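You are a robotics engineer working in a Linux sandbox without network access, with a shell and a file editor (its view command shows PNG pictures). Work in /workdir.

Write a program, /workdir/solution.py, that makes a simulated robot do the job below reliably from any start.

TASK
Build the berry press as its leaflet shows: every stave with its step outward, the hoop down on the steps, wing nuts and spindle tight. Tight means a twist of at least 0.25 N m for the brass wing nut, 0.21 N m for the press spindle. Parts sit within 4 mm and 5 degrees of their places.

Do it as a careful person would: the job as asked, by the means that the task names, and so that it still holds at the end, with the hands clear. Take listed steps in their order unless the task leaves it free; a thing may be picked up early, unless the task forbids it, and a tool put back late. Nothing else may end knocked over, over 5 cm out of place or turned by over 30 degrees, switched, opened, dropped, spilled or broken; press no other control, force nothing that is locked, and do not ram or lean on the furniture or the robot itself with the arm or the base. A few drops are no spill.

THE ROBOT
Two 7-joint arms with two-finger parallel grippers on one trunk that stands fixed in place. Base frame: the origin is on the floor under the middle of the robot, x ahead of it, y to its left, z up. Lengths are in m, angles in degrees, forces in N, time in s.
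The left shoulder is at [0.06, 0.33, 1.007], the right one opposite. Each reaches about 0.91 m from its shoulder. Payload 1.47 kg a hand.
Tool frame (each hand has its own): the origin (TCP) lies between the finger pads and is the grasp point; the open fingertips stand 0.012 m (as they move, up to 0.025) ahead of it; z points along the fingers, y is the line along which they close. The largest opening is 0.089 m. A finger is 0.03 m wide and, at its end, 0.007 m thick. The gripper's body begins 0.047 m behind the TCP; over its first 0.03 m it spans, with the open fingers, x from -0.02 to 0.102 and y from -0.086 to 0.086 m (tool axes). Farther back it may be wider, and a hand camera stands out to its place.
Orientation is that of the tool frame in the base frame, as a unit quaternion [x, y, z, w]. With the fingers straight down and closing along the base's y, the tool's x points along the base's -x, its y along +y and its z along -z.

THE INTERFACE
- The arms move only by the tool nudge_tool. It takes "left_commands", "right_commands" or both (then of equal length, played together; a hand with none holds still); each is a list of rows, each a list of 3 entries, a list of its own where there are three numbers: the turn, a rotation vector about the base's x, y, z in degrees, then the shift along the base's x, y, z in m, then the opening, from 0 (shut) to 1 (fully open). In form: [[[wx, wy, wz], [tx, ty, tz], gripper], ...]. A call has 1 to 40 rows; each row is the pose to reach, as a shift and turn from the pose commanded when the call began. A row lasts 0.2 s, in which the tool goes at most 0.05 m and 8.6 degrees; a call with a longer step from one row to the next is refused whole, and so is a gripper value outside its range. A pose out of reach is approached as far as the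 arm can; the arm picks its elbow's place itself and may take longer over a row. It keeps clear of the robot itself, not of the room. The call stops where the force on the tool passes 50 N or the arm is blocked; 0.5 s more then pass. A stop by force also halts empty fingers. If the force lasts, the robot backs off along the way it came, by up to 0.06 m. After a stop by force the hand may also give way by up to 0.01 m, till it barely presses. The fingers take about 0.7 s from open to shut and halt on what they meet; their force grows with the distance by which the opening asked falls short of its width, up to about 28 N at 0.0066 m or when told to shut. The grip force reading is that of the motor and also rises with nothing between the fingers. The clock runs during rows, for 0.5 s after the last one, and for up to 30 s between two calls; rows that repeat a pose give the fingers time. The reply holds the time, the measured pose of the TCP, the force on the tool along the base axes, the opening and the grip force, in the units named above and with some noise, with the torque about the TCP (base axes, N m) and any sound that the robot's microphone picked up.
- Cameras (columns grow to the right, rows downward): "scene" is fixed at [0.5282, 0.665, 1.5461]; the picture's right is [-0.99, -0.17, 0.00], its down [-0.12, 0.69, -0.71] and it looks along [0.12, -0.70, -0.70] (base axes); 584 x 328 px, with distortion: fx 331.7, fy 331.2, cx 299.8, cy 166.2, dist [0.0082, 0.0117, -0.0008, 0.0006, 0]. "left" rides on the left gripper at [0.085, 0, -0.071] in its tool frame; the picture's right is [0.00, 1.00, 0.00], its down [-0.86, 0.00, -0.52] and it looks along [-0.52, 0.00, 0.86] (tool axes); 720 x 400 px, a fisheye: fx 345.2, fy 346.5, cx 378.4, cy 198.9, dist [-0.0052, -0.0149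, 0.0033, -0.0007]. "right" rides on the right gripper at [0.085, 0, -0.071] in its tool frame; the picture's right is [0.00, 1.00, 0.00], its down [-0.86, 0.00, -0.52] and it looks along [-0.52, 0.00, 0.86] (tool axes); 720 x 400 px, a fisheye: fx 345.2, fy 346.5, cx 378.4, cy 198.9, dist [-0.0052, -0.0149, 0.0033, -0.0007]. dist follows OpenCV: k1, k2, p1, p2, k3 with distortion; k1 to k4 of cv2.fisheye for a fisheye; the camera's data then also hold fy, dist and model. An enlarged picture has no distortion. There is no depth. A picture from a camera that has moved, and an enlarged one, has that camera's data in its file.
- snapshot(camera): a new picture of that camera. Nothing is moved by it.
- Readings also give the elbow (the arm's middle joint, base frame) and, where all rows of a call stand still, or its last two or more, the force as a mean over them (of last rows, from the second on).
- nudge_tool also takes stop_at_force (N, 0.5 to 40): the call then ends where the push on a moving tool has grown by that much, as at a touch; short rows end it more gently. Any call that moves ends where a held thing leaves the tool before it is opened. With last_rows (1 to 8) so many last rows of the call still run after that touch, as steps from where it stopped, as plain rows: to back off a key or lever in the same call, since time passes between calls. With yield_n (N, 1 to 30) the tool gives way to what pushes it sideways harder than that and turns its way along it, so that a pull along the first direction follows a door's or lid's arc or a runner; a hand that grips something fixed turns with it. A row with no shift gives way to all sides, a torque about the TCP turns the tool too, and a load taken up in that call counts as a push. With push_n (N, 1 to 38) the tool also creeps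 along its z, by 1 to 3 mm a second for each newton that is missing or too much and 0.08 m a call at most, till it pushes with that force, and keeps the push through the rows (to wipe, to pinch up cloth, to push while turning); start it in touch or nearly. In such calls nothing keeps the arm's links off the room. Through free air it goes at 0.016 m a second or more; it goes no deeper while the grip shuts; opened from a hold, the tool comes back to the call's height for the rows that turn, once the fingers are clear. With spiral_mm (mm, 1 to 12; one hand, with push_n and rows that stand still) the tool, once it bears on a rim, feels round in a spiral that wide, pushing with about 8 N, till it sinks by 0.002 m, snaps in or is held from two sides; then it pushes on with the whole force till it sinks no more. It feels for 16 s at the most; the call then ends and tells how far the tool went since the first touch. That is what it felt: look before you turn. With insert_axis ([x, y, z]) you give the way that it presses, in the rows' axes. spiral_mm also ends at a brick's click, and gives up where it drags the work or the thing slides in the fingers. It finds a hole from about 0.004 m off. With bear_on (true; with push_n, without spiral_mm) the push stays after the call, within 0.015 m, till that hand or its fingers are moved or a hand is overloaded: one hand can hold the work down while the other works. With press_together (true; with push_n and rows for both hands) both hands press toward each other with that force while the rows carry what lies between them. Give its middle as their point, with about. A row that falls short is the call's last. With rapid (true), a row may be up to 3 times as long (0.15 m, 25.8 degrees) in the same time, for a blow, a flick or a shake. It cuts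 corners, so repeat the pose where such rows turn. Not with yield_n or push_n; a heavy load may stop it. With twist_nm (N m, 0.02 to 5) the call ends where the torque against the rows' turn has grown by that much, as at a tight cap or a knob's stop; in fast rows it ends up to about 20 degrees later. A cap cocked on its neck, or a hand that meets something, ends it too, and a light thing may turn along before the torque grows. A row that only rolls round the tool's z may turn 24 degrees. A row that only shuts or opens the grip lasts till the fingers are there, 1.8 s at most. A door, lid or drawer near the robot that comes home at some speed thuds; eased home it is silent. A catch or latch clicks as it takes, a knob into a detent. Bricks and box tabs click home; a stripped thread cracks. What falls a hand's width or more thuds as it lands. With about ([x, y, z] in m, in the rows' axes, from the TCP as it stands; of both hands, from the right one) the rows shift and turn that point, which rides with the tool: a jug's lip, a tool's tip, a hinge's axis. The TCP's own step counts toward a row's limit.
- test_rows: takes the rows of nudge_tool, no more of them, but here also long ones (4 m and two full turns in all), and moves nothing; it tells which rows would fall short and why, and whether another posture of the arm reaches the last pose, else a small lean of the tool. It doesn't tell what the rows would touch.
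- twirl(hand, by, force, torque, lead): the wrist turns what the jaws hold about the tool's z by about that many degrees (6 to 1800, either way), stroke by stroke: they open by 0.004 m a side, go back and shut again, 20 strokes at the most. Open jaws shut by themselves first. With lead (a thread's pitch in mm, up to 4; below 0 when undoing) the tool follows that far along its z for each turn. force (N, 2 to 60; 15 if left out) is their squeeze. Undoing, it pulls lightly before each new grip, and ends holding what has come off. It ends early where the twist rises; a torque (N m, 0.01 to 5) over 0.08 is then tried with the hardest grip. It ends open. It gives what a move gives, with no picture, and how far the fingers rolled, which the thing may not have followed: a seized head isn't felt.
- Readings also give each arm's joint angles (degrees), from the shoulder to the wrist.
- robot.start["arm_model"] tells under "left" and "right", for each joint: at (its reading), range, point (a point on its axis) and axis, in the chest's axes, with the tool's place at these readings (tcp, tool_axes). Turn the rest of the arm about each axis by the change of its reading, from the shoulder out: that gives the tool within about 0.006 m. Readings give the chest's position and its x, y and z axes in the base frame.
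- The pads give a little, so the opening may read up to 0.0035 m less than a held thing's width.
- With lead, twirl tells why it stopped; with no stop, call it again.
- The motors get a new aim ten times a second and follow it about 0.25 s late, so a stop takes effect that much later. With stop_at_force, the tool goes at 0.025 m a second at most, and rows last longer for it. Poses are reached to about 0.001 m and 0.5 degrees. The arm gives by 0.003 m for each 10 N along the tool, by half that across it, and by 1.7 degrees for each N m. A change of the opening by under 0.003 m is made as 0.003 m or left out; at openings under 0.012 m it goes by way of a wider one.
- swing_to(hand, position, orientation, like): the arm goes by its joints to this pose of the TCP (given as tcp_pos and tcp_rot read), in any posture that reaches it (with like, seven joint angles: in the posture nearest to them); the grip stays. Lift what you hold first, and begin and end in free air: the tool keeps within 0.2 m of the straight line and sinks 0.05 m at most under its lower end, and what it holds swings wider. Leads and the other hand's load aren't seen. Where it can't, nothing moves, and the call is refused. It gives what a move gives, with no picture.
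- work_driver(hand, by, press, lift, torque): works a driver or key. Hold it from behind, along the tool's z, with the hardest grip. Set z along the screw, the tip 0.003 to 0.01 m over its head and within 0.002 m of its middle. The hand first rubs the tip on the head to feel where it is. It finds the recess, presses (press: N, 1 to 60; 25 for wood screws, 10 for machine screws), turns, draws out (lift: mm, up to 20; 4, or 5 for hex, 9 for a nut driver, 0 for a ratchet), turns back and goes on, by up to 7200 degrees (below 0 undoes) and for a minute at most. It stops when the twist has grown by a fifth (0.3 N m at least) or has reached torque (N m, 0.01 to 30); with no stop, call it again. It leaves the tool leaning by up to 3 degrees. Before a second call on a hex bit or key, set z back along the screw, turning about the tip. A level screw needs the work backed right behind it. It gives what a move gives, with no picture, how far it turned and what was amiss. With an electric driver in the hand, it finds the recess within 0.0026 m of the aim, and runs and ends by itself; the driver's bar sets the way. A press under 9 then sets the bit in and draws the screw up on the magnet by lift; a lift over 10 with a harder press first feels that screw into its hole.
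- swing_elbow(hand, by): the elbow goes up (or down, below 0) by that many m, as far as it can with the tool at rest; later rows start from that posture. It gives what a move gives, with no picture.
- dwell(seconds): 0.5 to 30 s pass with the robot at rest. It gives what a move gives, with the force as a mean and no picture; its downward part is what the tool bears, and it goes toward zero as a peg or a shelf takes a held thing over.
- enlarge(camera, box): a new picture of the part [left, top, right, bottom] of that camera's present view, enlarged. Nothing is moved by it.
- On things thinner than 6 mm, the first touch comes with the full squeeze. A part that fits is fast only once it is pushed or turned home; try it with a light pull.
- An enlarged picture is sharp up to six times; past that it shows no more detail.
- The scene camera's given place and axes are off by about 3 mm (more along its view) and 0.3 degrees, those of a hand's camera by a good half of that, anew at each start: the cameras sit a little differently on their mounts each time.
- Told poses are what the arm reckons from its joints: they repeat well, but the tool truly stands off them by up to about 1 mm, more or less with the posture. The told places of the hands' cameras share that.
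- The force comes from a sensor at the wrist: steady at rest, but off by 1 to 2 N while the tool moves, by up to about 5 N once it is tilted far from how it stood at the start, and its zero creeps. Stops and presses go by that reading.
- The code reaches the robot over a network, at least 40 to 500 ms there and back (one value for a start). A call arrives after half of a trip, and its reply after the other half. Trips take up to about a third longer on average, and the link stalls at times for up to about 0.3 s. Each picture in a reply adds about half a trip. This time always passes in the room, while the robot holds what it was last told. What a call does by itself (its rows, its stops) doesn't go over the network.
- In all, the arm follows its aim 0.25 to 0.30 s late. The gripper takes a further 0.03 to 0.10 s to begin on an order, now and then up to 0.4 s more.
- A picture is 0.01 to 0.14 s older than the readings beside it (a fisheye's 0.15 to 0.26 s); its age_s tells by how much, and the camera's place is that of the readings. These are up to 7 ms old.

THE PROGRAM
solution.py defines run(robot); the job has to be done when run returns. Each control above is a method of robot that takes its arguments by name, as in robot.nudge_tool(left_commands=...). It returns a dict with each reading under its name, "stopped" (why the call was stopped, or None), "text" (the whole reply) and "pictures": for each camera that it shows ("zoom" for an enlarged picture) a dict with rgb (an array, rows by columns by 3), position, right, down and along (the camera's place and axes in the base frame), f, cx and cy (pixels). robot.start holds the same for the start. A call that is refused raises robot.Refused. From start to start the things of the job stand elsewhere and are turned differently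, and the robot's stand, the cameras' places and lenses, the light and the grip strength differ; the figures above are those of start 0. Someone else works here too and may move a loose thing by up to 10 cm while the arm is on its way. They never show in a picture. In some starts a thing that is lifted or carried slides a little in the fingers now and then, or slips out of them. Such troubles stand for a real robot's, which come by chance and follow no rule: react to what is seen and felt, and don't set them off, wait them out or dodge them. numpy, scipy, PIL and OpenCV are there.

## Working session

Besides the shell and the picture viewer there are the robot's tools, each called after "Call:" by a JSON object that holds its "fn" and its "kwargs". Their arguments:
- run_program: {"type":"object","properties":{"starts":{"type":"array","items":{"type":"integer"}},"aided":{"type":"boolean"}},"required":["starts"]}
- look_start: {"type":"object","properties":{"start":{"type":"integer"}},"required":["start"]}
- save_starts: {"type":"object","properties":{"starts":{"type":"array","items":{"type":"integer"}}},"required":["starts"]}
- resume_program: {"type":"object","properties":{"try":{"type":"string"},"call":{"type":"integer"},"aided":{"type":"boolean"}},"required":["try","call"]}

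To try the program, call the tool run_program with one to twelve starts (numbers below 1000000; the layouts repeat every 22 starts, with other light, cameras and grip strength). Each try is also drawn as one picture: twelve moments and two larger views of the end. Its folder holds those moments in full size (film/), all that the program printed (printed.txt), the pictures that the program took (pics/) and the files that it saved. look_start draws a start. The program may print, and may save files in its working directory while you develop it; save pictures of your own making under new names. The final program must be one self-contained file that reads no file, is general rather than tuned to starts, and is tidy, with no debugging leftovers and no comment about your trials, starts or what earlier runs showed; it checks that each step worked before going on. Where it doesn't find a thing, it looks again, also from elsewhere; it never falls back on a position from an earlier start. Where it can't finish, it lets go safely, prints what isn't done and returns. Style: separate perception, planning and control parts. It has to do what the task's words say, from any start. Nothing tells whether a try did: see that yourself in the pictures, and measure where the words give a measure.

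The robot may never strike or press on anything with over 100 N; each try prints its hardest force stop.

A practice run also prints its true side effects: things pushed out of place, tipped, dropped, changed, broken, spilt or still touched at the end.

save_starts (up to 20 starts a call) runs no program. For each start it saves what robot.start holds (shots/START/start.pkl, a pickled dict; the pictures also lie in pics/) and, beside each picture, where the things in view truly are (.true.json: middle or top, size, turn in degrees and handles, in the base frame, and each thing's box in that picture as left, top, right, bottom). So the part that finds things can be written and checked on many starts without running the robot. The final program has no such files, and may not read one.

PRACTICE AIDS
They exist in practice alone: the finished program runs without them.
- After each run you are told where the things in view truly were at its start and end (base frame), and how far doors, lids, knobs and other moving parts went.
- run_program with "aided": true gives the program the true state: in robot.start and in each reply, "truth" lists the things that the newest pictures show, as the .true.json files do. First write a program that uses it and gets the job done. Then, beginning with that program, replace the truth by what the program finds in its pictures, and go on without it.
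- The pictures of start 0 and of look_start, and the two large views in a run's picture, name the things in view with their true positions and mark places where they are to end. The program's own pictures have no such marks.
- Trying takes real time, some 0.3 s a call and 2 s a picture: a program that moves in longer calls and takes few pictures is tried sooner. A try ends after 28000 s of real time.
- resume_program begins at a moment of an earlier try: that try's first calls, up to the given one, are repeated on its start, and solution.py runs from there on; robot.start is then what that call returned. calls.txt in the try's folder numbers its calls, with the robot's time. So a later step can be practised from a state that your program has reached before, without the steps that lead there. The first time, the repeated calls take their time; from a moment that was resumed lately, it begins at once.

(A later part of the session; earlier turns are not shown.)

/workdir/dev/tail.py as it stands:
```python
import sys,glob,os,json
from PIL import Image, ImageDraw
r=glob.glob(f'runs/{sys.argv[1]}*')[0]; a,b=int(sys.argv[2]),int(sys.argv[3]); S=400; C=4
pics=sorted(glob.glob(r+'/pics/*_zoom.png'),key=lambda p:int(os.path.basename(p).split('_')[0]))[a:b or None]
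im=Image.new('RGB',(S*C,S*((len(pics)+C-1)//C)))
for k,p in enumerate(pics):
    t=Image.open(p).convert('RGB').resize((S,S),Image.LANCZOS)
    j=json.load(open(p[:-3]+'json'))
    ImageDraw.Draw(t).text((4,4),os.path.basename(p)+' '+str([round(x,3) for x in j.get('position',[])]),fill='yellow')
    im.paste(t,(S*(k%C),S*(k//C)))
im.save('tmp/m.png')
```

```bash
cd /workdir && cat src/42_planner.py
```

```text
class Relief:
    """The heights of everything on the table, grown by a series of margins (in millimetres)."""

    PATCH = Patch((0.3, -0.75), (1.1, 0.65), MM)
    MARGINS = (0, 1, 2, 3, 5, 8, 12, 20)

    def __init__(self, ground, things):
        self.ground = ground
        heights = cv2.resize(ground.heights.astype(np.float32), self.PATCH.size[::-1], interpolation=cv2.INTER_NEAREST)
        for thing in things:
            points = apply(thing.pose, thing.shape.skin)
            np.maximum.at(heights, self.PATCH.cells(points), points[:, 2].astype(np.float32))
        self.levels = {0: heights}
        for less, margin in zip(self.MARGINS, self.MARGINS[1:]):
            heights = cv2.dilate(heights, disc(margin - less))
            self.levels[margin] = heights + 0.5 * MM + (margin - 0.5) * MM * ramp(heights - TABLE, 0.012, 0.06)

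    def rise(self, points, margin):
        """How far the points have to rise to be clear by the margin."""
        return (self.levels[margin][self.PATCH.cells(points)] - points[:, 2]).max()

    def clearance(self, points):
        """The widest margin by which the points are clear; 0 if they are not."""
        cells, heights = np.ravel_multi_index(self.PATCH.cells(points), self.PATCH.size), points[:, 2]
        for margin in self.MARGINS[:0:-1]:
            within = self.levels[margin].take(cells) > heights
            if not within.any():
                return margin
            cells, heights = cells[within], heights[within]
        return 0


@functools.cache
def hand_points(width, opening):
    """Points on the gripper, in the tool frame, as it goes between two openings."""
    return np.vstack([gripper_shape(round(opening / MM)).skin, gripper_shape(round(width / MM)).points])


def load_points(shape, hold):
    """Points on a held part, in the tool frame, with room for it to slide in the fingers."""
    points = apply(hold, shape.skin[::3])
    return np.vstack([points, points - 12 * MM * hold[:3, 2]])


def forearm_points(posture):
    """Points under the wrist and the forearm."""
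    return np.vstack([circle(0.045, -0.05, 8) + point for point in np.linspace(posture.wrist, posture.elbow, 6)[:4]])


def is_sound(shape, hold, width):
    """Whether both pads, and nothing else of the hand, meet a part at an opening."""
    points = apply(hold, shape.skin)
    x, y, z = points.T
    y = y[(np.abs(x) < 12.5 * MM) & (z < fingertip(width) - 2.8 * MM) & (np.abs(y) < width / 2 + 2 * MM)]
    return len(y) > 0 and np.ptp(y) > width - 0.7 * MM and not gripper_shape(round(width / MM) + 3).contains(points)


HOVER = 25 * MM
Grasp = collections.namedtuple("Grasp", "tool width opening")
Transfer = collections.namedtuple("Transfer", "cost arm grasp start end approach retreat")


class GraspPlanner:
    """Chooses the arm and the grasp with which a part gets from where it is to one of the poses where it should be."""

    DEPTHS = ((9, 0), (14, 0.3), (5, 0.8), (2, 3))
    OFFSETS = ((0, 0), (-5, 0.6), (5, 0.6), (-9, 1.6), (9, 1.6))
    GAPS = ((14, 0), (7, 1.2))
    STEEPEST_PICK, STEEPEST_PUT = 65, 100
    LEAST_CROWDING = 0.3
    VIEWING = 0.06

    def __init__(self, relief, arms, kind, entry, grips=None):
        """`entry` is the height from which the part is lowered."""
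        self.relief, self.arms, self.kind, self.entry = relief, arms, kind, entry
        self.grips = grips or kind.grips
        choices = itertools.product(self.DEPTHS, self.OFFSETS, self.GAPS)
        self.variants = sorted((sum(cost for _, cost in choice), *(size * MM for size, _ in choice)) for choice in choices)

    def best(self, starts, ends, shunned=()):
        """The cheapest transfer, or None. Tool poses near the `shunned` ones cost extra."""
        best = Transfer(np.inf, *[None] * 6)
        starts = [start @ twin for start in starts for twin in self.kind.twins]
        for grip in self.grips:
            if grip.cost + 3 * self.LEAST_CROWDING < best.cost:
                best = self._improved(best, self._approaches(grip, starts, ends), grip.width, shunned)
        return best if best.arm else None

    def _improved(self, best, approaches, width, shunned):
        for cost, arm, basis, picks, puts in sorted(approaches, key=lambda a: a[3][0][0] + a[4][0][0]):
            for extra, depth, offset, gap in self.variants:
                spare = best.cost - cost - extra
                if picks[0][0] + puts[0][0] + 2 * self.LEAST_CROWDING >= spare:
                    break
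                grasp = Grasp(basis @ shift([offset, 0, depth - fingertip(width)]), width, width + gap)
                pick_cost, pick = self._roomiest(grasp, picks, spare - puts[0][0], shunned)
                put_cost, put = self._roomiest(grasp, puts, spare - pick_cost, shunned) if pick is not None else (0, None)
                approach = None if put is None else self._way_out(arm, grasp, pick, self.VIEWING)
                retreat = None if approach is None else self._way_out(arm, grasp, put, self.entry)
                if retreat is not None:
                    best = Transfer(cost + extra + pick_cost + put_cost, arm, grasp, pick, put, approach, retreat)
        return best

    def best_end(self, arm, grasp, ends):
        """The best of the poses in which to leave a part that is already held, or None."""
        tilts = [(angle_between(pose[:3, :3] @ grasp.tool[:3, 2], -Z), pose) for pose in ends]
        options = [(tilt, pose) for tilt, pose in tilts if tilt < self.STEEPEST_PUT]
        return self._roomiest(grasp, self._stances(arm, grasp.tool, options, self.entry), np.inf, ())[1]

    def _approaches(self, grip, starts, ends):
        point, line, width, cost = grip
        for sign, angle in itertools.product((1, -1), np.arange(0, 360, 7.5)):
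            basis = frame(point, sign * line, apply(turn(line * angle), -Y if abs(line[2]) > 0.9 else -Z))
            upper = [[(angle_between(pose[:3, :3] @ basis[:3, 2], -Z), pose) for pose in poses
                      if -pose[2, :3] @ basis[:3, 2] > np.cos(np.radians(limit)) and abs(pose[2, :3] @ line) < 0.45]
                     for poses, limit in ((starts, self.STEEPEST_PICK), (ends, self.STEEPEST_PUT))]
            usual = basis @ shift(Z * (self.DEPTHS[0][0] * MM - fingertip(width)))
            for arm in self.arms if all(upper) else ():
                picks = self._stances(arm, usual, upper[0], self.VIEWING)
                puts = picks and self._stances(arm, usual, upper[1], self.entry)
                if puts:
                    yield cost, arm, basis, picks, puts

    def _stances(self, arm, hold, options, rise):
        """Those of the part's poses at which the arm can hold it this way, with their costs, the cheapest first."""
        stances = []
        for tilt, pose in options:
            tool = pose @ hold
            low = arm.posture(tool)
            high = low and arm.posture(lifted(tool, rise), low.joints[6])
            if high and self.relief.rise(forearm_points(low), 20) < 0:
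                stances.append(((tilt / 40) ** 2 + 0.5 * max(low.strain, high.strain), pose))
        return sorted(stances, key=lambda stance: stance[0])

    def _roomiest(self, grasp, stances, limit, shunned):
        best = None
        for cost, pose in stances:
            if cost + self.LEAST_CROWDING >= limit:
                break
            tool = pose @ grasp.tool
            room = self.relief.clearance(apply(tool, hand_points(grasp.width, grasp.opening)))
            cost += 6 / room + sum(apart(tool, other) < 0.03 and norm(tool - other) < 0.3 for other in shunned) if room else np.inf
            if cost < limit:
                limit, best = cost, pose
        return limit, best

    def _way_out(self, arm, grasp, pose, rise):
        """The shift, in the tool frame, by which the open hand gets clear of the part; None if the grasp is not sound."""
        tool = pose @ grasp.tool
        if not (arm.posture(tool) and arm.posture(lifted(tool, rise)) and is_sound(self.kind.shape, inverse(grasp.tool), grasp.width)):
            return None
        own = hand_points(grasp.width, grasp.opening)
        for direction in (tool[2, :3], -Z):
            steps = [tool @ shift(direction * length) for length in np.linspace(0, self.VIEWING, 5)]
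            if arm.posture(steps[-1]) and not any(self._touches(step, grasp.opening, pose)
                                                  or self.relief.rise(apply(step, own), 1) > 0 for step in steps):
                points = np.vstack([hand_points(grasp.width, grasp.width), load_points(self.kind.shape, inverse(grasp.tool))])
                free = self.kind is PAN or RoutePlanner(self.relief, arm, points).can_leave(lifted(tool, rise))
                return shift(direction * self.VIEWING) if free else None
        return None

    def _touches(self, tool, opening, pose):
        return gripper_shape(round(opening / MM)).contains(apply(inverse(tool) @ pose, self.kind.shape.skin))


def sweep(start, end, laps):
    """Poses from one tool pose to another that swing and roll the tool separately; `laps` adds full rolls."""
    def parts(pose):
        swing = unit(np.cross(-Z, pose[:3, 2])) * angle_between(-Z, pose[:3, 2])
        return np.array([*pose[:3, 3], *swing, heading((turn(-swing) @ pose)[:3, 0])])

    first, change = parts(start), parts(end) - parts(start)
    change[6] = wrapped(change[6]) + 360 * laps
    count = int(max(norm(change[:3]) / 0.04, norm(change[3:]) / 7)) + 1
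    blends = first + np.linspace(0, 1, count + 1)[1:, None] * change
    return [shift(blend[:3]) @ turn(blend[3:6]) @ tool_pose(Z * 0, blend[6]) for blend in blends]


class RoutePlanner:
    """Finds a way for a hand: up, across over everything, and down."""

    MARGINS = ((20, 12), (12, 5), (8, 2))

    def __init__(self, relief, arm, points):
        """`points` lie on the hand and on what it holds, in the tool frame."""
        self.relief, self.arm, self.points = relief, arm, points

    def best(self, start, end, roll):
        """Poses that lead from one tool pose, with the last joint at `roll`, to another; None if there is no way."""
        goal = self.arm.posture(end)
        if goal is None:
            return None
        rooms = [self.relief.clearance(apply(pose, self.points)) for pose in (start, end)]
        for (margin, tightest), inward, rise in itertools.product(self.MARGINS, (0, 0.05, 0.12), np.arange(0, 0.33, 0.015)):
            height = max(start[2, 3], end[2, 3]) + rise
            up, down = self._climb(start, height, inward), self._climb(end, height, inward)[::-1]
            for across in sorted((sweep(up[-1], down[0], laps) for laps in (-1, 0, 1)), key=len)[:2]:
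                legs = ([up[-1], *across], margin), (up, min(tightest, rooms[0])), (down, min(tightest, rooms[1]))
                if all(self._clear(*leg) for leg in legs) and abs(self._final_roll(up[1:] + across + down, roll) - goal.joints[6]) < 45:
                    return up[1:] + across + down[1:]
        return None

    def split(self, route):
        """A route divided into the part that is well clear of everything, and the tight end of it."""
        tail = [route[-1]]
        for count in range(len(route) - 1, 0, -1):
            for pose in interpolate(route[count], route[count - 1], 0.005):
                if self.relief.rise(apply(tail[-1], self.points), 12) <= 0:
                    return [*route[:count], tail[-1]], [*route[count:]] * (len(tail) > 1)
                tail.append(pose)
        return route[:1], route[1:]

    def way_up(self, pose):
        return self._climb(pose, pose[2, 3] + max(0, self.relief.rise(apply(pose, self.points), 12)) + 0.03, 0)

    def can_leave(self, pose):
        return self._clear(self.way_up(pose), min(3, self.relief.clearance(apply(pose, self.points))))

    def _climb(self, pose, height, inward):
        """The corners of a way up that leans toward the shoulder where the arm would get too short."""
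        corners, depth = [pose], pose[2, 3] - apply(pose, self.points)[:, 2].min()
        for level in np.linspace(pose[2, 3], height, int((height - pose[2, 3]) / 0.02) + 2)[1:]:
            lower, straight = pose, lifted(pose, level - pose[2, 3])
            pose = self.arm.leaned_into_reach(straight, depth)
            if not np.allclose(pose, straight):
                corners.append(lower)
        return [*corners, pose, shift(self.arm.inward(pose) * inward) @ pose]

    def _clear(self, poses, margin):
        steps = (pose for pair in zip(poses, poses[1:]) for pose in interpolate(*pair, 0.022, 8))
        return not margin or all(self.relief.rise(apply(pose, self.points), margin) <= 0 for pose in steps)

    def _final_roll(self, poses, roll):
        for pose in poses:
            posture = self.arm.posture(pose, roll)
            if posture is None or self.relief.rise(forearm_points(posture), 12) > 0:
                return np.inf
            roll = posture.joints[6]
        return roll


class DragPlanner:
    """Plans how the pan, too heavy to lift, is slid to where the hands reach all of it from above.

    Drawn by a point off its middle, it swings in behind that point like a trailer.
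    """

    FOOT_RADIUS = 0.1
    OUTLINE = np.vstack([circle(0.1), box((-0.126, 0.126), (-0.014, 0.014), [0])])

    def __init__(self, relief, arms, pan, staves):
        self.relief, self.arms, self.pan, self.staves = relief, arms, pan, staves

    def slid(self, pinch, pulls):
        """The poses of the pan after each of the straight pulls on a point of it."""
        lever = self.pan.pose[:3, :3] @ (pinch * [1, 1, 0])
        skew = np.radians(wrapped(heading(lever) - heading(pulls.T)))
        decay = np.exp(-norm(pulls, axis=1) * norm(lever) / (lever @ lever + self.FOOT_RADIUS ** 2))
        swings = turns(Z, np.degrees(2 * np.arctan(np.tan(skew / 2) * decay) - skew))
        poses = np.tile(self.pan.pose, (len(pulls), 1, 1))
        poses[:, :3, :3] = swings @ self.pan.pose[:3, :3]
        poses[:, :3, 3] += lever + pulls - swings @ lever
        return poses

    def awkwardness(self, poses):
        """For each pose of the pan, how far it is from easy reach and how much its rods crowd the staves in the racks."""
        def placed(points):
            return points @ poses[:, :3, :3].transpose(0, 2, 1) + poses[:, None, :3, 3]

        def reach(points, arms):
            return np.min([norm((points - arm.shoulder)[..., :2], axis=2) for arm in arms], 0).max(1)

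        rods, pockets = placed(RODS), placed(circle(POCKET_RADIUS, 0, 12))
        beyond = [reach(rods, self.arms[1:]) - 0.65, 4 * (reach(rods, self.arms) - 0.67), reach(pockets, self.arms) - 0.66]
        gaps = [norm(apply(inverse(stave.pose), rods)[..., :2] / [0.055, 0.09], axis=2) for stave in self.staves]
        inland = self.relief.ground.inland[Ground.PATCH.cells(placed(self.OUTLINE))].min(1)
        return ((np.maximum(beyond, 0) ** 2).sum(0) / 0.03 ** 2 + sum(ramp(gap, 1.1, 0.7).sum(1) for gap in gaps)
                + 200 * ramp(inland, 0.012, 0))

    def best(self, arm):
        """A grasp and the poses through which it takes the pan; None where no pull is worth it."""
        pulls = box(np.arange(-0.26, 0.1, 0.008), np.arange(-0.16, 0.161, 0.01), [0])
        pulls = pulls[norm(pulls, axis=1) > 0.02]
        skin = PAN.shape.skin[(PAN.shape.skin[:, 2] < 0.008) & (norm(PAN.shape.skin, axis=1) > 0.085)] + 4 * MM * Z
        limit, best = self.awkwardness(self.pan.pose[None])[0] - 1.5, None
        options = [(self.awkwardness(self.slid(grip.point, pulls)) + 2 * norm(pulls, axis=1), grip) for grip in PAN.grips]
        for costs, grip in sorted(options, key=lambda option: option[0].min()):
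            for k in np.argsort(costs)[:(costs < limit).sum()]:
                way = self.slid(grip.point, np.linspace(0, pulls[k], int(norm(pulls[k]) / 0.008) + 2))
                if self.relief.rise(apply(way[-1], skin), 8) < 0 and all(self.relief.rise(apply(pose, skin), 2) < 0 for pose in way[:2:-1]):
                    transfer = GraspPlanner(self.relief, [arm], PAN, GraspPlanner.VIEWING, grips=[grip]).best([way[0]], [way[-1]])
                    if transfer and costs[k] + 0.2 * transfer.cost < limit:
                        limit, best = costs[k] + 0.2 * transfer.cost, (transfer, way)
                    break
        return best


def steady_rests(kind):
    """The ways in which a part can safely be left on the table, the handiest first. Nuts and beams right themselves from a slant."""
    slanted = [NUT.resting(turn(X * pitch)) for pitch in (0, 25, 90, 128)]
    return {TUBE: kind.rests[::-1], SPINDLE: kind.rests[1:2], NUT: slanted,
            BEAM: [*BEAM.rests, BEAM.resting(turn(X * 22))]}.get(kind, kind.rests)


def unhandiness(relief, arm, spot):
    """How far a spot on the table is from an arm's easy reach, how crowded, and how near to the edge."""
    crowding = max(0, relief.rise(circle(0.03) + spot, 20)) + max(0, relief.rise(circle(0.06, 0.04) + spot, 20))
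    return max(0.58, norm((spot - arm.shoulder)[:2])) + 2 * crowding + 2 * max(0, 0.1 - relief.ground.from_edge(spot))


def resting_places(part, rest, relief, arm, count, margin=12):
    """For each of some free spots, the nearest and handiest first, the poses in which a part can be left there."""
    spots = [spot for spot in Patch((0.5, -0.55), (0.88, 0.4), 0.02).points(TABLE).reshape(-1, 3) if relief.ground.from_edge(spot) > 0.035]
    skin, places = part.shape.skin[::5], {}
    for spot in sorted(spots, key=lambda spot: unhandiness(relief, arm, spot) + 0.4 * norm(spot - part.middle)):
        if len(places) < count and all(norm(spot - other) > 3 * margin * MM for other in places):
            poses = [shift(spot - TABLE * Z) @ turn(Z * yaw) @ rest for yaw in range(0, 360, 20 if margin > 8 else 10)]
            poses = [pose for pose in poses if relief.ground.from_edge(apply(pose, part.shape.corners)) > 0
                     and relief.rise(apply(pose, skin), margin) < 2 * MM]
            if poses:
                places[tuple(spot)] = poses
    return list(places.values())


def plan_ferry(relief, arms, part, ends, entry, shunned):
    """A transfer to a free spot from which a part can go on to one of the ends, else just to a handier one; or None."""
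    kind, fallback = part.kind, None
    arm = min(arms, key=lambda arm: norm(part.middle + ends[0][:3, 3] - 2 * arm.shoulder))
    for rest in steady_rests(kind):
        for poses in resting_places(part, rest, relief, arm, 5):
            poses = [pose for pose in poses if pose[0, 2] < 0.3 and norm(apply(pose - part.pose, kind.shape.middle)) > 0.03]
            first = GraspPlanner(relief, arms, kind, HOVER).best([part.pose], poses, shunned)
            if first and GraspPlanner(relief, arms, kind, entry, kind.firm_grips).best([first.end], ends):
                return first
            fallback = fallback or first
        if fallback:
            break
    return fallback


def gap_between(first, second):
    return first.shape.distance(apply(inverse(first.pose) @ second.pose, second.shape.skin[::10])).min()


def plan_removal(relief, arms, part, neighbour):
    """A transfer that takes a part well away from its neighbour; or None."""
    arm = min(arms, key=lambda arm: norm(part.middle - arm.shoulder))
    poses = sum(resting_places(part, steady_rests(part.kind)[0], relief, arm, 14), [])
    return GraspPlanner(relief, arms, part.kind, HOVER).best(
        [part.pose], [pose for pose in poses if gap_between(part.at(pose), neighbour) > 0.045])


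def plan_push(relief, arm, part):
    """The tool poses between which shut fingers push a part that cannot be grasped to a handier spot; or None."""
    skin, foot = apply(part.pose, part.shape.skin), np.array([*part.middle[:2], TABLE])
    touching = max(0, relief.rise(skin, 1)) + MM
    pushes = [bearing(angle) * length for angle in range(0, 360, 15) for length in (0.03, 0.06, 0.1, 0.15)]
    for push in sorted(pushes, key=lambda push: unhandiness(relief, arm, foot + push) + 20 * max(0, relief.rise(skin + push, 12))):
        if (relief.ground.from_edge(skin + push) < 0.02
                or any(relief.rise(skin + step, 1) > touching for step in np.linspace(0, 1.2 * push, 20))):
            continue
        behind = unit(push) * (((skin - foot) @ unit(push)).min() - 0.016)
        for side in (1, -1):
            start = frame(foot + behind + Z * (fingertip(0) + 2 * HOVER), side * push, -Z)
            start = lifted(arm.leaned_into_reach(start, fingertip(0), 50), -2 * HOVER)
            steps = [shift(step) @ start for step in np.linspace(0, push + 0.009 * unit(push), 20)]
            rise = max(relief.rise(apply(step, hand_points(MM, MM)), 3) for step in steps) + MM
            if TABLE + rise < skin[:, 2].max() - 7 * MM and arm.posture(steps[0]) and arm.posture(lifted(steps[-1], 2 * HOVER)):
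                return lifted(steps[0], rise), lifted(steps[-1], rise)
    return None
```

```bash
cd /workdir && sed -n 1,290p src/60_job.py
```

```text
# ======================================================================================================================
# The job
# ======================================================================================================================

class Impasse(Exception):
    """The job cannot be finished."""


class Bench:
    """The two hands, and what is known of the things on the table.

    `built` has each fitted part's pose in the pan's frame; `seats` are those that are still to be filled.
    """

    SURVEY = {"left": [(0.69, 0.36), (0.54, 0.27), (0.69, 0.15), (0.54, 0.05)],
              "right": [(0.54, -0.44), (0.69, -0.36), (0.54, -0.22), (0.69, -0.12)]}
    SECOND_SURVEY = {"left": [(0.6, 0.48), (0.75, 0.27), (0.46, 0.16), (0.62, 0.02)],
                     "right": [(0.62, -0.55), (0.75, -0.42), (0.46, -0.32), (0.75, -0.24), (0.6, -0.08)]}

    def __init__(self, robot):
        readings = dict(robot.start)
        self.hands = [Hand(robot, side, readings) for side in ("left", "right")]
        self.arms = [hand.arm for hand in self.hands]
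        self.things, self.built, self.seats, self.ground = [], {}, leaflet_seats(), None

    def loose(self, kind=None):
        return [thing for thing in self.things if thing not in self.built and kind in (None, thing.kind)]

    @property
    def pan(self):
        return self.loose(PAN)[0]

    def relief(self, *without):
        """The heights of all things but the given ones, and of the hands that hold any of them."""
        busy = [hand.gripper for hand in self.hands if hand.load and hand.load not in without]
        return Relief(self.ground, [thing for thing in self.things if thing not in without] + busy)

    @staticmethod
    def rest_pose(hand):
        """Tool pose out of the other hand's way, with the camera turned toward the middle of the table."""
        return displaced(tool_pose([0.5, 0.42 * hand.arm.sign, 1.06], 0, 25), -X * 30 * hand.arm.sign, 0)

    @staticmethod
    def overhead(hand, x, y):
        """Tool pose that has the camera high over a spot, or as near to that as the arm gets."""
        pose = tool_pose(Z * 0, 0, 31 + 60 * max(0, 0.69 - x))
        return hand.arm.within_reach(shift([x, y, 1.16] - apply(pose, CAMERA[:3, 3])) @ pose)

    def travel(self, hand, end, again=False):
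        """Takes a hand over everything to a pose, or to as near above it as is clear; an arm that has flipped over is set right first."""
        relief, points = self.relief(hand.load), hand.points
        ends = [lifted(end, max(0, relief.rise(apply(end, points), margin))) for margin in (5, 2, 1)]
        end = hand.arm.within_reach(next(filter(hand.arm.reaches, ends), ends[0]))
        if apart(hand.pose, end) < 2 * MM and norm(rotation_between(hand.pose, end)) < 1.5 and not hand.tangled:
            return
        planner = RoutePlanner(relief, hand.arm, points)
        route = None if hand.tangled else planner.best(hand.pose, end, hand.reading("joint angles")[6])
        if route is None:
            hand.move(*planner.way_up(hand.pose), step=0.005, stop_at_force=15)
            hand.untangle()
            route = planner.best(hand.pose, end, hand.reading("joint angles")[6])
        if route is None:
            raise Setback("there is no clear way for the hand")
        roomy, tight = planner.split(route) if hand.load else (route, [])
        if hand.move(*roomy) or apart(hand.pose, roomy[-1]) > 0.012:
            if again or not hand.tangled:
                raise Setback("the hand was held up on its way")
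            self.travel(hand, end, True)
        elif tight and hand.move(*tight, step=0.005, stop_at_force=7):
            hand.move(roomy[-1], step=0.01)

    def use(self, arm):
        """Gets the other hand out of the way; returns the hand of the arm."""
        for hand in self.hands:
            if hand.arm is not arm and not hand.load:
                self.travel(hand, self.rest_pose(hand))
        return self.hands[self.arms.index(arm)]

    def views_over(self, hand, spots):
        views = []
        hand.width = FULL_OPENING
        for spot in spots:
            if self.ground:
                self.travel(hand, self.overhead(hand, *spot))
            else:
                hand.move(self.overhead(hand, *spot))
            views.append(hand.look())
        return views

    def survey(self, spots):
        return [view for hand in self.hands if not hand.load for view in self.views_over(self.use(hand.arm), spots[hand.side])]

    def take_stock(self):
        """Calibrates the cameras and finds all parts of the kit."""
        waiting = list(self.hands)
        for hand in self.hands * 2:
            with contextlib.suppress(Setback):
                if hand in waiting:
                    hand.swing(hand.arm.posture(self.overhead(hand, *self.SURVEY[hand.side][0])).joints)
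                    waiting.remove(hand)
        views = []
        for hand in self.hands:
            own = self.views_over(hand, self.SURVEY[hand.side])
            hand.move(self.rest_pose(hand))
            hand.mount = camera_mount(own)
            for view in own:
                view.pose = view.told @ hand.mount
            views += own
        self.things = find_kit(views)
        if missing_from(self.things):
            for hand in self.hands:
                views += self.views_over(hand, self.SECOND_SURVEY[hand.side])
                hand.move(self.rest_pose(hand))
            self.things = find_kit(views)
        if missing_from(self.things):
            raise Impasse("not found: " + ", ".join(kind.name for kind in missing_from(self.things)))
        self.ground = Ground(views, self.things)

    def locate(self, part, place):
        """Finds a part again, first around a place and then all over the table."""
        hand = min((hand for hand in self.hands if not hand.load), key=lambda hand: norm(place - hand.arm.shoulder))
        spots = [(max(place[0] + dx, 0.46), place[1] + dy * hand.arm.sign) for dx, dy in ((-0.1, -0.06), (0.02, 0.07))]
        search = Search(self.views_over(self.use(hand.arm), spots), place - 0.27, place + 0.27, self.ground)
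        if part.kind is self.seats[0].kind and norm((place - self.pan.middle)[:2]) < 0.14:
            self.seek_in_seat(part, self.seats[0], search.views)
        track(search, self.loose(), self.things, part)
        for spots, enough in ((self.SURVEY, 0.47), (self.SECOND_SURVEY, LEAST_LIKENESS)):
            if part.likeness < enough:
                track(Search(self.survey(spots), *WORK_AREA, self.ground), self.loose(), self.things, part)
        self.follow_pan()
        if part.likeness < LEAST_LIKENESS:
            raise Impasse(f"the {part.kind.name} is not to be found")

    def seek_in_seat(self, part, seat, views):
        """Takes a part that was lost over the press to have dropped into its seat, if the views show it there."""
        self.register(views[0])
        dropped, others = part.at(self.pan.pose @ seat.pose), [thing for thing in self.things if thing is not part]
        fit_seated(dropped, dropped.pose, seat.entry, views, others)
        if likeness(dropped, views, others) > LEAST_LIKENESS + 0.1:
            part.pose = dropped.pose

    def follow_pan(self):
        self.pan.pose = levelled(self.pan.pose)
        for part, place in self.built.items():
            part.pose = self.pan.pose @ place

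    def register(self, view):
        """Corrects the pose of the press to what a view shows; returns their agreement. A level view tells no distance."""
        before, level = lifted(self.pan.pose, TABLE - self.pan.pose[2, 3]), view.pose[2, 2] > -0.3
        slack = (2, 0.03, 0.5, 0.05, 0.05, 0.05) if level else (4, 4, 0.5, 0.05, 0.05, 0.7)
        pan, others = self.pan.at(before), [thing for thing in self.things if thing is not self.pan]
        score = fit_pose(pan, [view], others, 4 * MM, slack, frame(pan.middle, pan.middle - view.eye, Z))
        if score > LEAST_AGREEMENT:
            self.pan.pose = pan.pose
        nudged = [displaced(before, Z * yaw, [x, y, 0]) for x, y, yaw in box(*[np.linspace(-0.012, 0.012, 5)] * 2, (-5, 0, 5))]
        if score < 0.7 and not level and best_fit(pan, nudged, [view], others, slack) > max(score + 0.12, 0.72):
            self.pan.pose = pan.pose
        self.follow_pan()
        return score

    def watch(self, hand):
        """Views of the press from the hand that works at it and, from the side, from the other one."""
        view, other = hand.look(), self.hands[hand is self.hands[0]]
        self.register(view)
        side = other.look(np.vstack([apply(self.pan.pose, PAN.shape.corners), hand.pose[:3, 3]]))
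        side.fingers.append(hand.gripper)
        return [view, side] if align(side, self.pan, self.things) > LEAST_AGREEMENT else [view]

    def measure(self, hand, views):
        """Finds how the load sits in a hand; returns whether that is much as it was thought to be."""
        part, before = hand.load, hand.load.pose
        fit_held(part, hand.pose, hand.opening, views, self.things, inverse(hand.grasp.tool))
        if part.kind is STAVE and len(views) > 1:
            tell_ends(part, views, self.things, 12)
        hand.hold = inverse(hand.pose) @ part.pose
        return norm(apply(part.pose - before, part.shape.corners), axis=1).max() < 5 * MM


class Handler:
    """Takes parts up, puts them down, and recovers from setbacks."""

    ATTEMPTS = 14
    EASY = 6

    def __init__(self, bench):
        self.bench = bench
        self.part = self.origin = None
        self.shunned = []

    def persist(self, step, *arguments):
        """Repeats a step till it reports success; after a setback, the part in question is put down and found again."""
        setback = None
        for _ in range(self.ATTEMPTS):
            try:
                if setback and self.part:
                    self.recover()
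                setback = None
                if step(*arguments):
                    self.shunned.clear()
                    return
            except Setback as error:
                setback = error
                print(f"Setback: {setback}.")
        raise Impasse(setback or "a step did not come off")

    def recover(self):
        for hand in self.bench.hands:
            if hand.load is self.part:
                self.put_aside(hand)
        place = self.part.middle
        if self.origin is not None:
            self.part.pose, self.origin = self.origin, None
        self.bench.locate(self.part, place)

    def plan(self, part, ends, entry, arms=None):
        planner = GraspPlanner(self.bench.relief(part), arms or self.bench.arms, part.kind, entry, part.kind.firm_grips)
        return planner.best([part.pose], ends, self.shunned)

    def choose(self, parts, ends, entry):
        """The first of some parts that has an easy transfer, else the one with the least hard, and that transfer."""
        best = parts[0], None
        for part in parts:
            transfer = self.plan(part, ends, entry)
            if transfer and transfer.cost < self.EASY:
                return part, transfer
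            if transfer and (best[1] is None or transfer.cost < best[1].cost - 1):
                best = part, transfer
        return best

    def close_in(self, hand, part, pose, opening=0.0):
        """Takes an open hand to a pose near a part, and makes sure of how that lies: from two sides unless it is upright."""
        hand.width, views = max(0.06, opening), []
        sideways = unit(pose[:3, 1] * [1, 1, 0])
        aside = shift(sideways * np.copysign(0.07, sideways @ hand.arm.inward(pose)) + Z * 0.03) @ pose
        for stop in [pose] if is_upright(part.pose) else [aside, pose]:
            self.bench.travel(hand, stop)
            if hand.tangled:
                self.bench.travel(hand, stop)
            views.append(hand.look(apply(part.pose, part.shape.corners)))
        if refit(part, views, self.bench.things) < LEAST_AGREEMENT + 0.12 * (part.kind is NUT):
            raise Setback(f"the {part.kind.name} is not where it was")

    def sight(self, hand, part, transfer):
        """Takes a close look at a part that is to be grasped; returns the tool pose for that."""
        grasp, planned = transfer.grasp, transfer.start @ transfer.grasp.tool
        self.shunned.append(planned)
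        self.close_in(hand, part, planned @ transfer.approach, grasp.opening)
        change, pads = part.pose @ inverse(self.origin), apply(planned, Z * 0.015)
        tool = (shift(apply(change, pads)) @ turn(Z * (heading((change @ planned)[:3, 1]) - heading(planned[:3, 1])))
                @ shift(-pads) @ planned)
        if apart(tool, planned) > 3 * MM or norm(rotation_between(self.origin, part.pose)) > 4:
            room = self.bench.relief(part).clearance(apply(tool, hand_points(grasp.width, grasp.opening)))
            tipped = angle_between(change[:3, 2], Z) > 15 and is_upright(self.origin)
            if tipped or not (room and hand.arm.reaches(tool) and is_sound(part.shape, inverse(tool) @ part.pose, grasp.width)):
                self.part = None
                raise Setback(f"the {part.kind.name} needs another grasp")
        part.pose = change @ transfer.start
        return tool

    def grasp(self, part, transfer):
        """Closes a hand on a part; returns that hand. A part that rolls up between the fingers is let settle there first."""
        self.part, self.origin = part, part.pose
        hand, grasp = self.bench.use(transfer.arm), transfer.grasp
        tool = self.sight(hand, part, transfer)
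        hand.width = grasp.opening
        before = tool @ transfer.approach
        hand.move_over(before)
        hand.move(before, tool, step=0.005, stop_at_force=7)
        if apart(hand.pose, tool) > 3.5 * MM or not -4.5 * MM < hand.grip(0) - grasp.width < 2.8 * MM:
            hand.grip(min(grasp.opening, hand.opening + 5 * MM))
            hand.release(grasp.opening, transfer.approach)
            raise Setback(f"the fingers did not get round the {part.kind.name}")
        self.shunned.pop()
        hand.load, hand.grasp = part, grasp
        hand.hold = shift(apply(inverse(hand.pose), tool[:3, 3]) * [1, 0, 1]) @ inverse(tool) @ part.pose
        return hand

    def take(self, part, transfer):
        """Lifts a part; one that sticks or slides toward the fingertips is set back."""
        hand = self.grasp(part, transfer)
        start, opening = hand.aim, hand.opening
        if hand.move(lifted(start, 0.04), step=0.01) or hand.opening < opening - 3 * MM:
            hand.feel(start, 4)
            hand.release(transfer.grasp.opening, transfer.approach)
            raise Setback(f"the {part.kind.name} did not come along")
        return hand

    def let_go(self, hand, retreat):
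        """Lets go of a load; of the spindle widely where there is room, lest its bar come down on the fingers."""
        self.origin, wide = None, 0.07
```

```bash
cd /workdir && sed -n 290,540p src/60_job.py
```

```text
        self.origin, wide = None, 0.07
        roomy = (hand.load and hand.load.kind is SPINDLE
                 and self.bench.relief(hand.load).clearance(apply(hand.pose, hand_points(wide, wide))))
        hand.release(wide if roomy else hand.grasp.opening, retreat)

    def put_down(self, hand, end, retreat):
        self.bench.travel(hand, lifted(end, HOVER) @ inverse(hand.hold))
        if not self.bench.measure(hand, [hand.look()]):
            self.bench.travel(hand, lifted(end, HOVER) @ inverse(hand.hold))
        tool = end @ inverse(hand.hold)
        hand.feel(tool, 4, beyond=0.012)
        self.let_go(hand, retreat)

    def put_aside(self, hand):
        """Leaves the load of a hand on a free spot of the table: steadily, else as it is held, else with the fingers down."""
        self.part, kind = hand.load, hand.load.kind
        relief = self.bench.relief(hand.load)
        planner, grasp = GraspPlanner(relief, [hand.arm], kind, HOVER), hand.grasp._replace(tool=inverse(hand.hold))
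        rests = [*steady_rests(kind), kind.resting(self.part.pose), kind.resting(tool_pose(Z * 0) @ hand.hold)]
        for drop, rest, margin in itertools.product((0, 0.008, 0.025), rests, (12, 5)):
            poses = sum(resting_places(self.part, rest, relief, hand.arm, 8, margin), [])
            end = planner.best_end(hand.arm, grasp, [lifted(pose, drop) @ twin for pose in poses for twin in kind.twins])
            if end is not None:
                return self.put_down(hand, end, shift(-Z * GraspPlanner.VIEWING))
        raise Impasse(f"there is no room to put the {kind.name} down")

    def ferry(self, part, ends, entry):
        """Moves a part that cannot go straight to its place to where it is easier to take, or else one that crowds it."""
        bench, moved = self.bench, part
        transfer = plan_ferry(bench.relief(part), bench.arms, part, ends, entry, self.shunned)
        for other in bench.loose():
            if not transfer and other is not part and other.kind in SMALL_PARTS and gap_between(other, part) < 0.025:
                moved, transfer = other, plan_removal(bench.relief(other), bench.arms, other, part)
        if transfer:
            self.put_down(self.take(moved, transfer), transfer.end, transfer.retreat)
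        else:
            self.push(part)
        bench.locate(self.part, self.part.middle)

    def push(self, part):
        """Pushes a part that cannot be grasped where it lies into the open."""
        self.part, self.origin = part, part.pose
        arm = min(self.bench.arms, key=lambda arm: norm(part.middle - arm.shoulder))
        poses = plan_push(self.bench.relief(part), arm, part)
        if poses is None:
            raise Setback(f"there is no way to take the {part.kind.name}")
        hand, (start, end) = self.bench.use(arm), poses
        self.close_in(hand, part, lifted(start, 0.045))
        self.origin = None
        hand.grip(0)
        if hand.feel(start, 5) < 4 * MM:
            hand.move(lifted(end, (hand.aim - start)[2, 3]), step=0.005, stop_at_force=5, yield_n=4)
        hand.move(lifted(hand.aim, 0.035), step=0.01)
        part.pose = shift((end - start)[:3, 3]) @ part.pose


class Assembly:
    """Goes through the steps of the leaflet."""

    def __init__(self, robot):
        self.bench = Bench(robot)
        self.handler = Handler(self.bench)
        self.seats = self.bench.seats
        self.pulls = 0

    def build(self):
        self.bench.take_stock()
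        for step in (self.lift_beam, self.draw_pan_near, self.lay_beam_aside):
            self.handler.persist(step)
        self.seats[:12] = [seat for half in (self.seats[:6], self.seats[6:12]) for seat in sorted(half, key=self.nearness)]
        while self.seats:
            self.handler.persist(self.install, self.seats[0])
            if self.seats[0].kind in THREADS:
                self.handler.persist(self.tighten, self.seats[0], self.handler.part)
            self.seats.pop(0)

    def withdraw(self):
        """Puts down what is still held and takes both hands clear."""
        for hand in self.bench.hands * 2 if self.bench.ground else ():
            with contextlib.suppress(Setback, Impasse):
                if hand.load:
                    self.handler.put_aside(hand)
            with contextlib.suppress(Setback):
                self.bench.travel(hand, self.bench.rest_pose(hand))

    def lift_beam(self):
        """Holds the beam out of the pan's way."""
        beam = self.bench.loose(BEAM)[0]
        for arm in self.bench.arms:
            transfer = self.handler.plan(beam, [beam.pose], 0.06, [arm])
            if transfer:
                hand = self.handler.take(beam, transfer)
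                self.bench.travel(hand, tool_pose([0.68, 0.31 * arm.sign, 0.92], 0 if abs(heading(hand.pose[:3, 0])) < 150 else 180))
                break
        return True

    def draw_pan_near(self):
        """Gives the pan a pull toward where the hands reach all of it; returns True once none is needed."""
        bench, pan = self.bench, self.bench.pan
        hand = next(hand for hand in bench.hands[::-1] if not hand.load)
        relief = bench.relief(pan, *(other.load for other in bench.hands))
        pull = DragPlanner(relief, bench.arms, pan, bench.loose(STAVE)).best(hand.arm)
        if pull is None or self.pulls == 3:
            return True
        transfer, way = pull
        self.handler.grasp(pan, transfer)
        self.pulls += 1
        with contextlib.suppress(Setback):
            hand.drag([pose @ inverse(hand.hold) for pose in way[1:]])
        hand.grasp = hand.grasp._replace(opening=hand.grasp.width + 6 * MM)
        self.handler.let_go(hand, transfer.retreat)
        bench.locate(pan, pan.middle)
        return False

    def lay_beam_aside(self):
        for hand in self.bench.hands:
            if hand.load:
                self.handler.put_aside(self.bench.use(hand.arm))
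                self.bench.locate(self.handler.part, self.handler.part.middle)
        return True

    def nearness(self, seat):
        """Within a step of the leaflet the far seats come first, while there is room to lean the hand."""
        return -min(norm((self.bench.pan.pose @ seat.pose)[:2, 3] - arm.shoulder[:2]) for arm in self.bench.arms)

    def candidates(self, seat):
        """The loose parts for a seat, the fittest first: each hand serves the seats on its own side."""
        pan, (left, right) = self.bench.pan, self.bench.arms

        def leftness(point):
            return norm(point - right.shoulder) - norm(point - left.shoulder)

        def unfitness(part):
            distance = norm((part.middle - pan.pose[:3, 3])[:2])
            return distance > 0.1, (part.middle[1] > pan.pose[1, 3]) != (match.middle[1] > pan.pose[1, 3]), part.pose[2, 2] < 0.9, distance

        parts = sorted(self.bench.loose(seat.kind), key=lambda part: leftness(part.middle))
        places = [leftness((pan.pose @ other.pose)[:3, 3]) for other in self.seats if other.kind is seat.kind]
        match = parts[sum(place < places[0] for place in places)]
        return sorted(parts, key=unfitness)

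    def install(self, seat):
        """Brings a part to its seat, or a stage nearer; returns whether it now sits there."""
        bench, handler = self.bench, self.handler
        place, parts = bench.pan.pose @ seat.pose, self.candidates(seat)
        if any(self.accept(seat, part) for part in parts):
            return True
        if seat.kind is HOOP and apart(parts[0].pose, place) < 0.02:
            return self.inspect(self.press_down(parts[0]), seat, parts[0])
        twins = [turn(Z * angle) for angle in range(0, 360, 20)] if seat.kind in THREADS else seat.kind.twins
        ends, entry = [lifted(place, seat.gap) @ twin for twin in twins], seat.entry - seat.gap + HOVER
        strayed = norm((parts[0].middle - bench.pan.pose[:3, 3])[:2]) < 0.1
        part, transfer = handler.choose(parts[:1 if strayed else 4], ends, entry)
        if transfer is None:
            handler.ferry(part, ends, entry)
            return False
        hand = handler.take(part, transfer)
        handler.shunned.append(transfer.end @ transfer.grasp.tool)
        end = frame(transfer.end[:3, 3], (handler.shunned[-1] @ hand.hold)[:3, 1], Z) if seat.kind in THREADS else transfer.end
        self.insert(hand, seat, inverse(bench.pan.pose) @ end, entry)
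        handler.let_go(hand, transfer.retreat)
        return self.inspect(hand, seat, part)

    def insert(self, hand, seat, place, entry):
        """Lowers the load of a hand from the height `entry` to a place in the pan's frame."""
        bench = self.bench
        for _ in range(4):
            bench.travel(hand, lifted(bench.pan.pose @ place, entry) @ inverse(hand.hold))
            if not bench.measure(hand, bench.watch(hand)):
                continue
            tool, beyond = bench.pan.pose @ place @ inverse(hand.hold), 5 * MM * (seat.gap < 0.01)
            if bench.relief(hand.load).rise(apply(tool, hand.gripper.shape.skin), 0) > 3 * MM:
                break
            if hand.feel(tool, 5, beyond) < 3.5 * MM:
                return
            if hand.work_in(tool[2, 3], beyond):
                bench.measure(hand, bench.watch(hand))
                if abs(hand.load.pose[2, 2]) > 0.97 and norm((hand.load.pose - bench.pan.pose @ place)[:2, 3]) < 8 * MM:
                    return
            hand.move(lifted(hand.pose, entry - (hand.pose - tool)[2, 3]), step=0.008)
        raise Setback(f"{seat.name} did not go in")

    def inspect(self, hand, seat, part):
        """Looks how a part that was let go over its seat has settled; returns True if it sits there."""
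        bench, views = self.bench, self.bench.watch(hand)
        if (fit_seated(part, bench.pan.pose @ seat.pose, seat.gap + 0.008, views, bench.things) < LEAST_AGREEMENT
                or not self.accept(seat, part)):
            raise Setback(f"{seat.name} is not seen in its place")
        return True

    def accept(self, seat, part):
        """Counts a part as built in if it sits in its seat, or on its thread. The beam then serves as a landmark with the pan."""
        bench = self.bench
        if not sits(part, bench.pan.pose @ seat.pose, seat.gap + 3 * MM if seat.kind in THREADS else 0):
            return False
        self.handler.part, bench.built[part] = part, inverse(bench.pan.pose) @ part.pose
        if seat.kind is BEAM:
            bench.things.remove(part)
            bench.pan.shape = bench.pan.shape.joined(part.shape, seat.pose[:3, 3])
        return True

    def press_down(self, hoop):
        """Presses with shut fingers on the high side of a hoop that has stuck on the staves; returns the hand."""
        self.handler.part = hoop
        rim = max(apply(hoop.pose, circle(0.0775, 0.016)), key=lambda point: point[2])
        poses = [frame(rim + Z * fingertip(0), sign * (rim - hoop.middle), -Z) for sign in (1, -1)]
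        arm, tool = easiest(self.bench.arms, poses)
        hand = self.bench.use(arm)
        hand.grip(0)
        self.bench.travel(hand, lifted(tool, HOVER))
        hand.feel(tool, 15, beyond=0.03)
        hand.move(lifted(hand.aim, 0.06), step=0.02)
        hand.grip(0.06)
        return hand

    def tighten(self, seat, part):
        """Screws a part down from above; returns whether it ended tight on its seat."""
        bench, thread = self.bench, THREADS[seat.kind]
        width, span = seat.kind.grips[0].width, np.ptp(part.shape.corners[:, 0])
        stance = tool_pose(Z * (3.5 * MM + fingertip(width)))
        arm, tool = easiest(bench.arms, [levelled(part.pose) @ twin @ stance for twin in seat.kind.twins])
        hand = bench.use(arm)
        hand.width = span + 10 * MM
        bench.travel(hand, arm.leaned_into_reach(lifted(tool, 0.05), 0.05))
        self.inspect(hand, seat, part)
        place = bench.pan.pose @ seat.pose
        tool = min((levelled(part.pose) @ twin @ stance for twin in seat.kind.twins), key=lambda pose: norm(pose - hand.pose))
        hand.move(lifted(tool, 0.024))
        if hand.feel(tool, 7) > 3.5 * MM:
            raise Setback(f"the fingers did not get round {seat.name}")
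        tight = hand.screw(thread, (place @ stance)[2, 3])
        hand.move(lifted(hand.aim, 0.024), arm.leaned_into_reach(lifted(hand.aim, 0.05), 0.05), step=0.02)
        return self.inspect(hand, seat, part) and tight and sits(part, bench.pan.pose @ seat.pose)


def run(robot):
    assembly = Assembly(robot)
    try:
        assembly.build()
        print("The berry press is built.")
    except (Setback, Impasse) as reason:
        print(f"Stopped, because {reason}. Not done: {', '.join(seat.name for seat in assembly.seats)}.")
    finally:
        assembly.withdraw()
```

```bash
cd /workdir && cat src/50_control.py; python dev/tail.py 039_start404 -16 0; tail -5 runs/039_start404/calls.txt | cut -c1-200
```

```text
# ======================================================================================================================
# Control
# ======================================================================================================================

FULL_OPENING = 88.8 * MM
CAMERA = frame([0.085, 0, -0.071], [-0.856, 0, -0.517], [-0.517, 0, 0.856])


class Setback(Exception):
    """A step did not work out."""


class Hand:
    """One arm with its gripper and camera. `load` is the thing it holds, `hold` that thing's pose in the tool frame."""

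    WIND_LIMIT = 175

    def __init__(self, robot, side, readings):
        self.robot, self.side, self.readings = robot, side, readings
        self.arm = Arm(side, readings["chest position"])
        self.lens = robot.start["pictures"][side]
        self.mount = np.eye(4)
        self.width = FULL_OPENING
        self.load = self.hold = self.grasp = None
        self.aim = self.pose

    def reading(self, name):
        return np.array(self.readings[f"{self.side}_{name}"])

    @property
    def pose(self):
        return shift(self.reading("tcp_pos")) @ turn(Rotation.from_quat(self.reading("tcp_rot")).as_rotvec(degrees=True))

    @property
    def opening(self):
        return float(self.reading("opening"))

    @property
    def wind(self):
        """How far the last joint stands turned in the sense of tightening."""
        return -self.arm.sign * self.reading("joint angles")[6]

    @property
    def tangled(self):
        """Whether the shoulder, the elbow or the wrist has flipped over."""
        first, _, third, elbow, twist, _, _ = self.reading("joint angles")
        return max(abs(first), abs(third), abs(twist)) > 130 or elbow < Arm.STRAIGHT + 3

    @property
    def gripper(self):
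        return Thing(None, self.pose, gripper_shape(int(np.clip(round(self.opening / MM), 1, 89))))

    @property
    def points(self):
        """Points on the gripper and its load, in the tool frame."""
        own = hand_points(round(self.opening, 3), round(max(self.width, self.opening), 3))
        return np.vstack([own, load_points(self.load.shape, self.hold)]) if self.load else own

    def call(self, control, **arguments):
        try:
            reply = getattr(self.robot, control)(**arguments)
        except self.robot.Refused as refusal:
            raise Setback(f"the robot refused a move: {refusal}") from refusal
        self.readings.update(reply)
        if self.load:
            self.load.pose = self.pose @ self.hold
        return reply

    def play(self, poses, **options):
        """Goes through the poses, a row for each; returns why the call was stopped, if it was."""
        grip = float(np.clip(self.width / FULL_OPENING, 0, 1))
        rows = [[rotation_between(self.aim, pose).tolist(), (pose - self.aim)[:3, 3].tolist(), grip] for pose in poses]
        stopped = self.call("nudge_tool", **{f"{self.side}_commands": rows}, **options)["stopped"]
        miss = (self.pose - poses[-1])[:3, 3]
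        if stopped or options.keys() & {"yield_n", "push_n"} or norm(miss) > 2 * MM or norm(rotation_between(self.pose, poses[-1])) > 1.5:
            self.aim = self.pose
        else:
            self.aim = shift(miss * 0.4 * (not options and apart(self.aim, poses[-1]) > 0.02)) @ poses[-1]
        if self.load and self.opening < 1.5 * MM:
            name, self.load = self.load.kind.name, None
            raise Setback(f"the {name} slipped out of the fingers")
        return stopped

    def move(self, *targets, step=0.045, **options):
        """Goes straight from target to target and comes to rest; returns why it stopped short, if it did."""
        if not self.arm.reaches(targets[-1]):
            raise Setback("the arm does not reach that far")
        poses = [pose for pair in zip([self.aim, *targets], targets) for pose in interpolate(*pair, step)]
        count = next((k for k, pose in enumerate(poses[:38]) if norm(rotation_between(self.aim, pose)) > 170), 38)
        if count >= len(poses):
            return self.play(poses + poses[-1:], **options)
        stopped = self.play(poses[:count] + poses[count - 1:count], **options)
        if stopped or apart(self.pose, poses[count - 1]) > 0.02:
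            return stopped or "it fell short"
        return self.move(*poses[count:], step=step, **options)

    def move_over(self, target):
        """Goes straight over a pose at its present height; where it does not reach that high, it feels its way lower."""
        level = lifted(target, max(0, (self.aim - target)[2, 3]))
        if self.arm.reaches(level):
            self.move(level)
        else:
            self.move(next(filter(self.arm.reaches, interpolate(level, target, 0.01)), target), step=0.004, stop_at_force=5)

    def feel(self, target, force, beyond=0.0):
        """Comes slowly down on a pose, and `beyond` it, till it touches; returns how high above the pose the tool stands."""
        self.move_over(target)
        self.move(lifted(target, -beyond), step=0.004, stop_at_force=force)
        return (self.pose - target)[2, 3]

    def grip(self, width):
        """Sets the opening; returns what it then reads."""
        self.width = width
        self.play([self.aim] * 2)
        return self.opening

    def release(self, opening, retreat):
        """Lets go and backs off; where a finger catches, it goes back and tries with less of an opening."""
        start, held, self.load = self.aim, min(opening, self.opening), None
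        for width in (opening, (opening + held) / 2):
            if self.grip(width) > width + 1.5 * MM and width < opening:
                break
            if not self.move(self.arm.leaned_into_reach(start @ retreat, 0.06), step=0.005, stop_at_force=10):
                return
            self.move(start, step=0.005)
        self.grip(opening)
        raise Setback("the fingers did not come clear")

    def work_in(self, height, beyond):
        """Feels round for the hole under the load and follows it down; returns whether the tool got down to a height."""
        for _ in range(2):
            start = self.pose
            sank = self.play([self.aim] * 3, push_n=8, spiral_mm=4, insert_axis=[0, 0, -1]) or apart(start, self.pose) > 0.04
            above = self.pose[2, 3] - height
            if above < 3.5 * MM or sank and self.feel(lifted(self.pose, -above), 5, beyond) < 3.5 * MM:
                return True
            if not sank:
                break
        return False

    def drag(self, poses):
        """Takes a heavy load along the table in stages, after each of which the hand stops lifting or pressing it."""
        borne, sag = self.reading("ft_force")[2], 0.0
        for stage in filter(len, np.split(np.array(poses), [1, 2, 3, 5, 9, 15, 23])):
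            sag += 0.6 * MM * (self.reading("ft_force")[2] - borne)
            if self.move(*(lifted(pose, sag) for pose in stage), step=0.005):
                break
            sag = 0.0
        self.play([self.aim] * 6, yield_n=2)

    def roll(self, angle, step=23, rise=0.0, **options):
        parts = np.linspace(0, angle, int(abs(angle) / step) + 2)[0 if rise else 1:]
        return self.play([lifted(self.aim, rise) @ turn(Z * part) for part in parts], **options)

    def screw(self, thread, lowest):
        """Runs down the screw that stands between the open fingers, a turn at a time; returns whether it came tight.

        The fingers follow it down to the height `lowest`, and end open.
        """
        opening, place = self.width, self.aim[:3, 3].copy()
        for _ in range(round((place[2] - lowest) / thread.pitch) + 6):
            self.roll(-180 * max(0, (self.wind + self.WIND_LIMIT + 22) // 180), rise=4 * MM)
            self.aim = self.pose
            self.move(frame(place, self.pose[:3, 1], -Z))
            if self.grip(0) < 15 * MM:
                self.grip(opening)
                break
            start = self.wind
            stopped = self.roll(1.03 * (self.WIND_LIMIT - start), 23 if place[2] - lowest > 2 * thread.pitch else 12,
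                                push_n=4, twist_nm=0.15)
            place[2] = max(lowest, place[2] - thread.pitch * (self.wind - start) / 360)
            tight = stopped and self.wrench(1.6 * thread.twist)
            self.grip(opening)
            if tight:
                return True
        return False

    def wrench(self, twist):
        """Turns on by small steps; returns whether the twist was reached."""
        for _ in range(20):
            if self.wind >= self.WIND_LIMIT:
                break
            self.roll(3)
            if self.reading("moment")[2] >= twist:
                return True
        return False

    def swing(self, joints):
        pose = self.arm.pose(joints)
        self.call("swing_to", hand=self.side, position=pose[:3, 3].tolist(), like=[float(angle) for angle in joints],
                  orientation=Rotation.from_matrix(pose[:3, :3]).as_quat().tolist())
        self.aim = self.pose

    def untangle(self):
        """Takes the arm by its joints, with the fingers swung up and ahead on the way, to its usual posture."""
        for joints in np.linspace(self.reading("joint angles"), [0, 0, 0, 100, 0, 10, 0], 6)[1:]:
            self.swing(joints)
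        self.swing([0, 5, 0, 85, 0, 75, 0])

    def look(self, points=None):
        """An enlarged picture of the given points, or of as much as the camera shows."""
        height, width = self.lens["rgb"].shape[:2]
        middle, half = np.array([self.lens["cx"], self.lens["cy"]]), height // 2
        if points is not None:
            local = apply(inverse(self.pose @ CAMERA), points)
            pixels = middle + unit(local[:, :2]) * self.lens["f"] * np.arccos(unit(local)[:, 2:])
            middle, half = (pixels.min(0) + pixels.max(0)) / 2, int(np.clip(np.ptp(pixels, axis=0).max() / 2 + 30, 100, half))
        column, row = np.clip(middle, half, [width - half, height - half]).astype(int).tolist()
        reply = self.call("enlarge", camera=self.side, box=[column - half, row - half, column + half, row + half])
        return View(reply["pictures"]["zoom"], self.mount, [self.gripper])


598 1292.1 s nudge_tool
599 1292.2 s enlarge
600 1295.0 s nudge_tool
601 1295.2 s enlarge
602 1299.8 s nudge_tool
```

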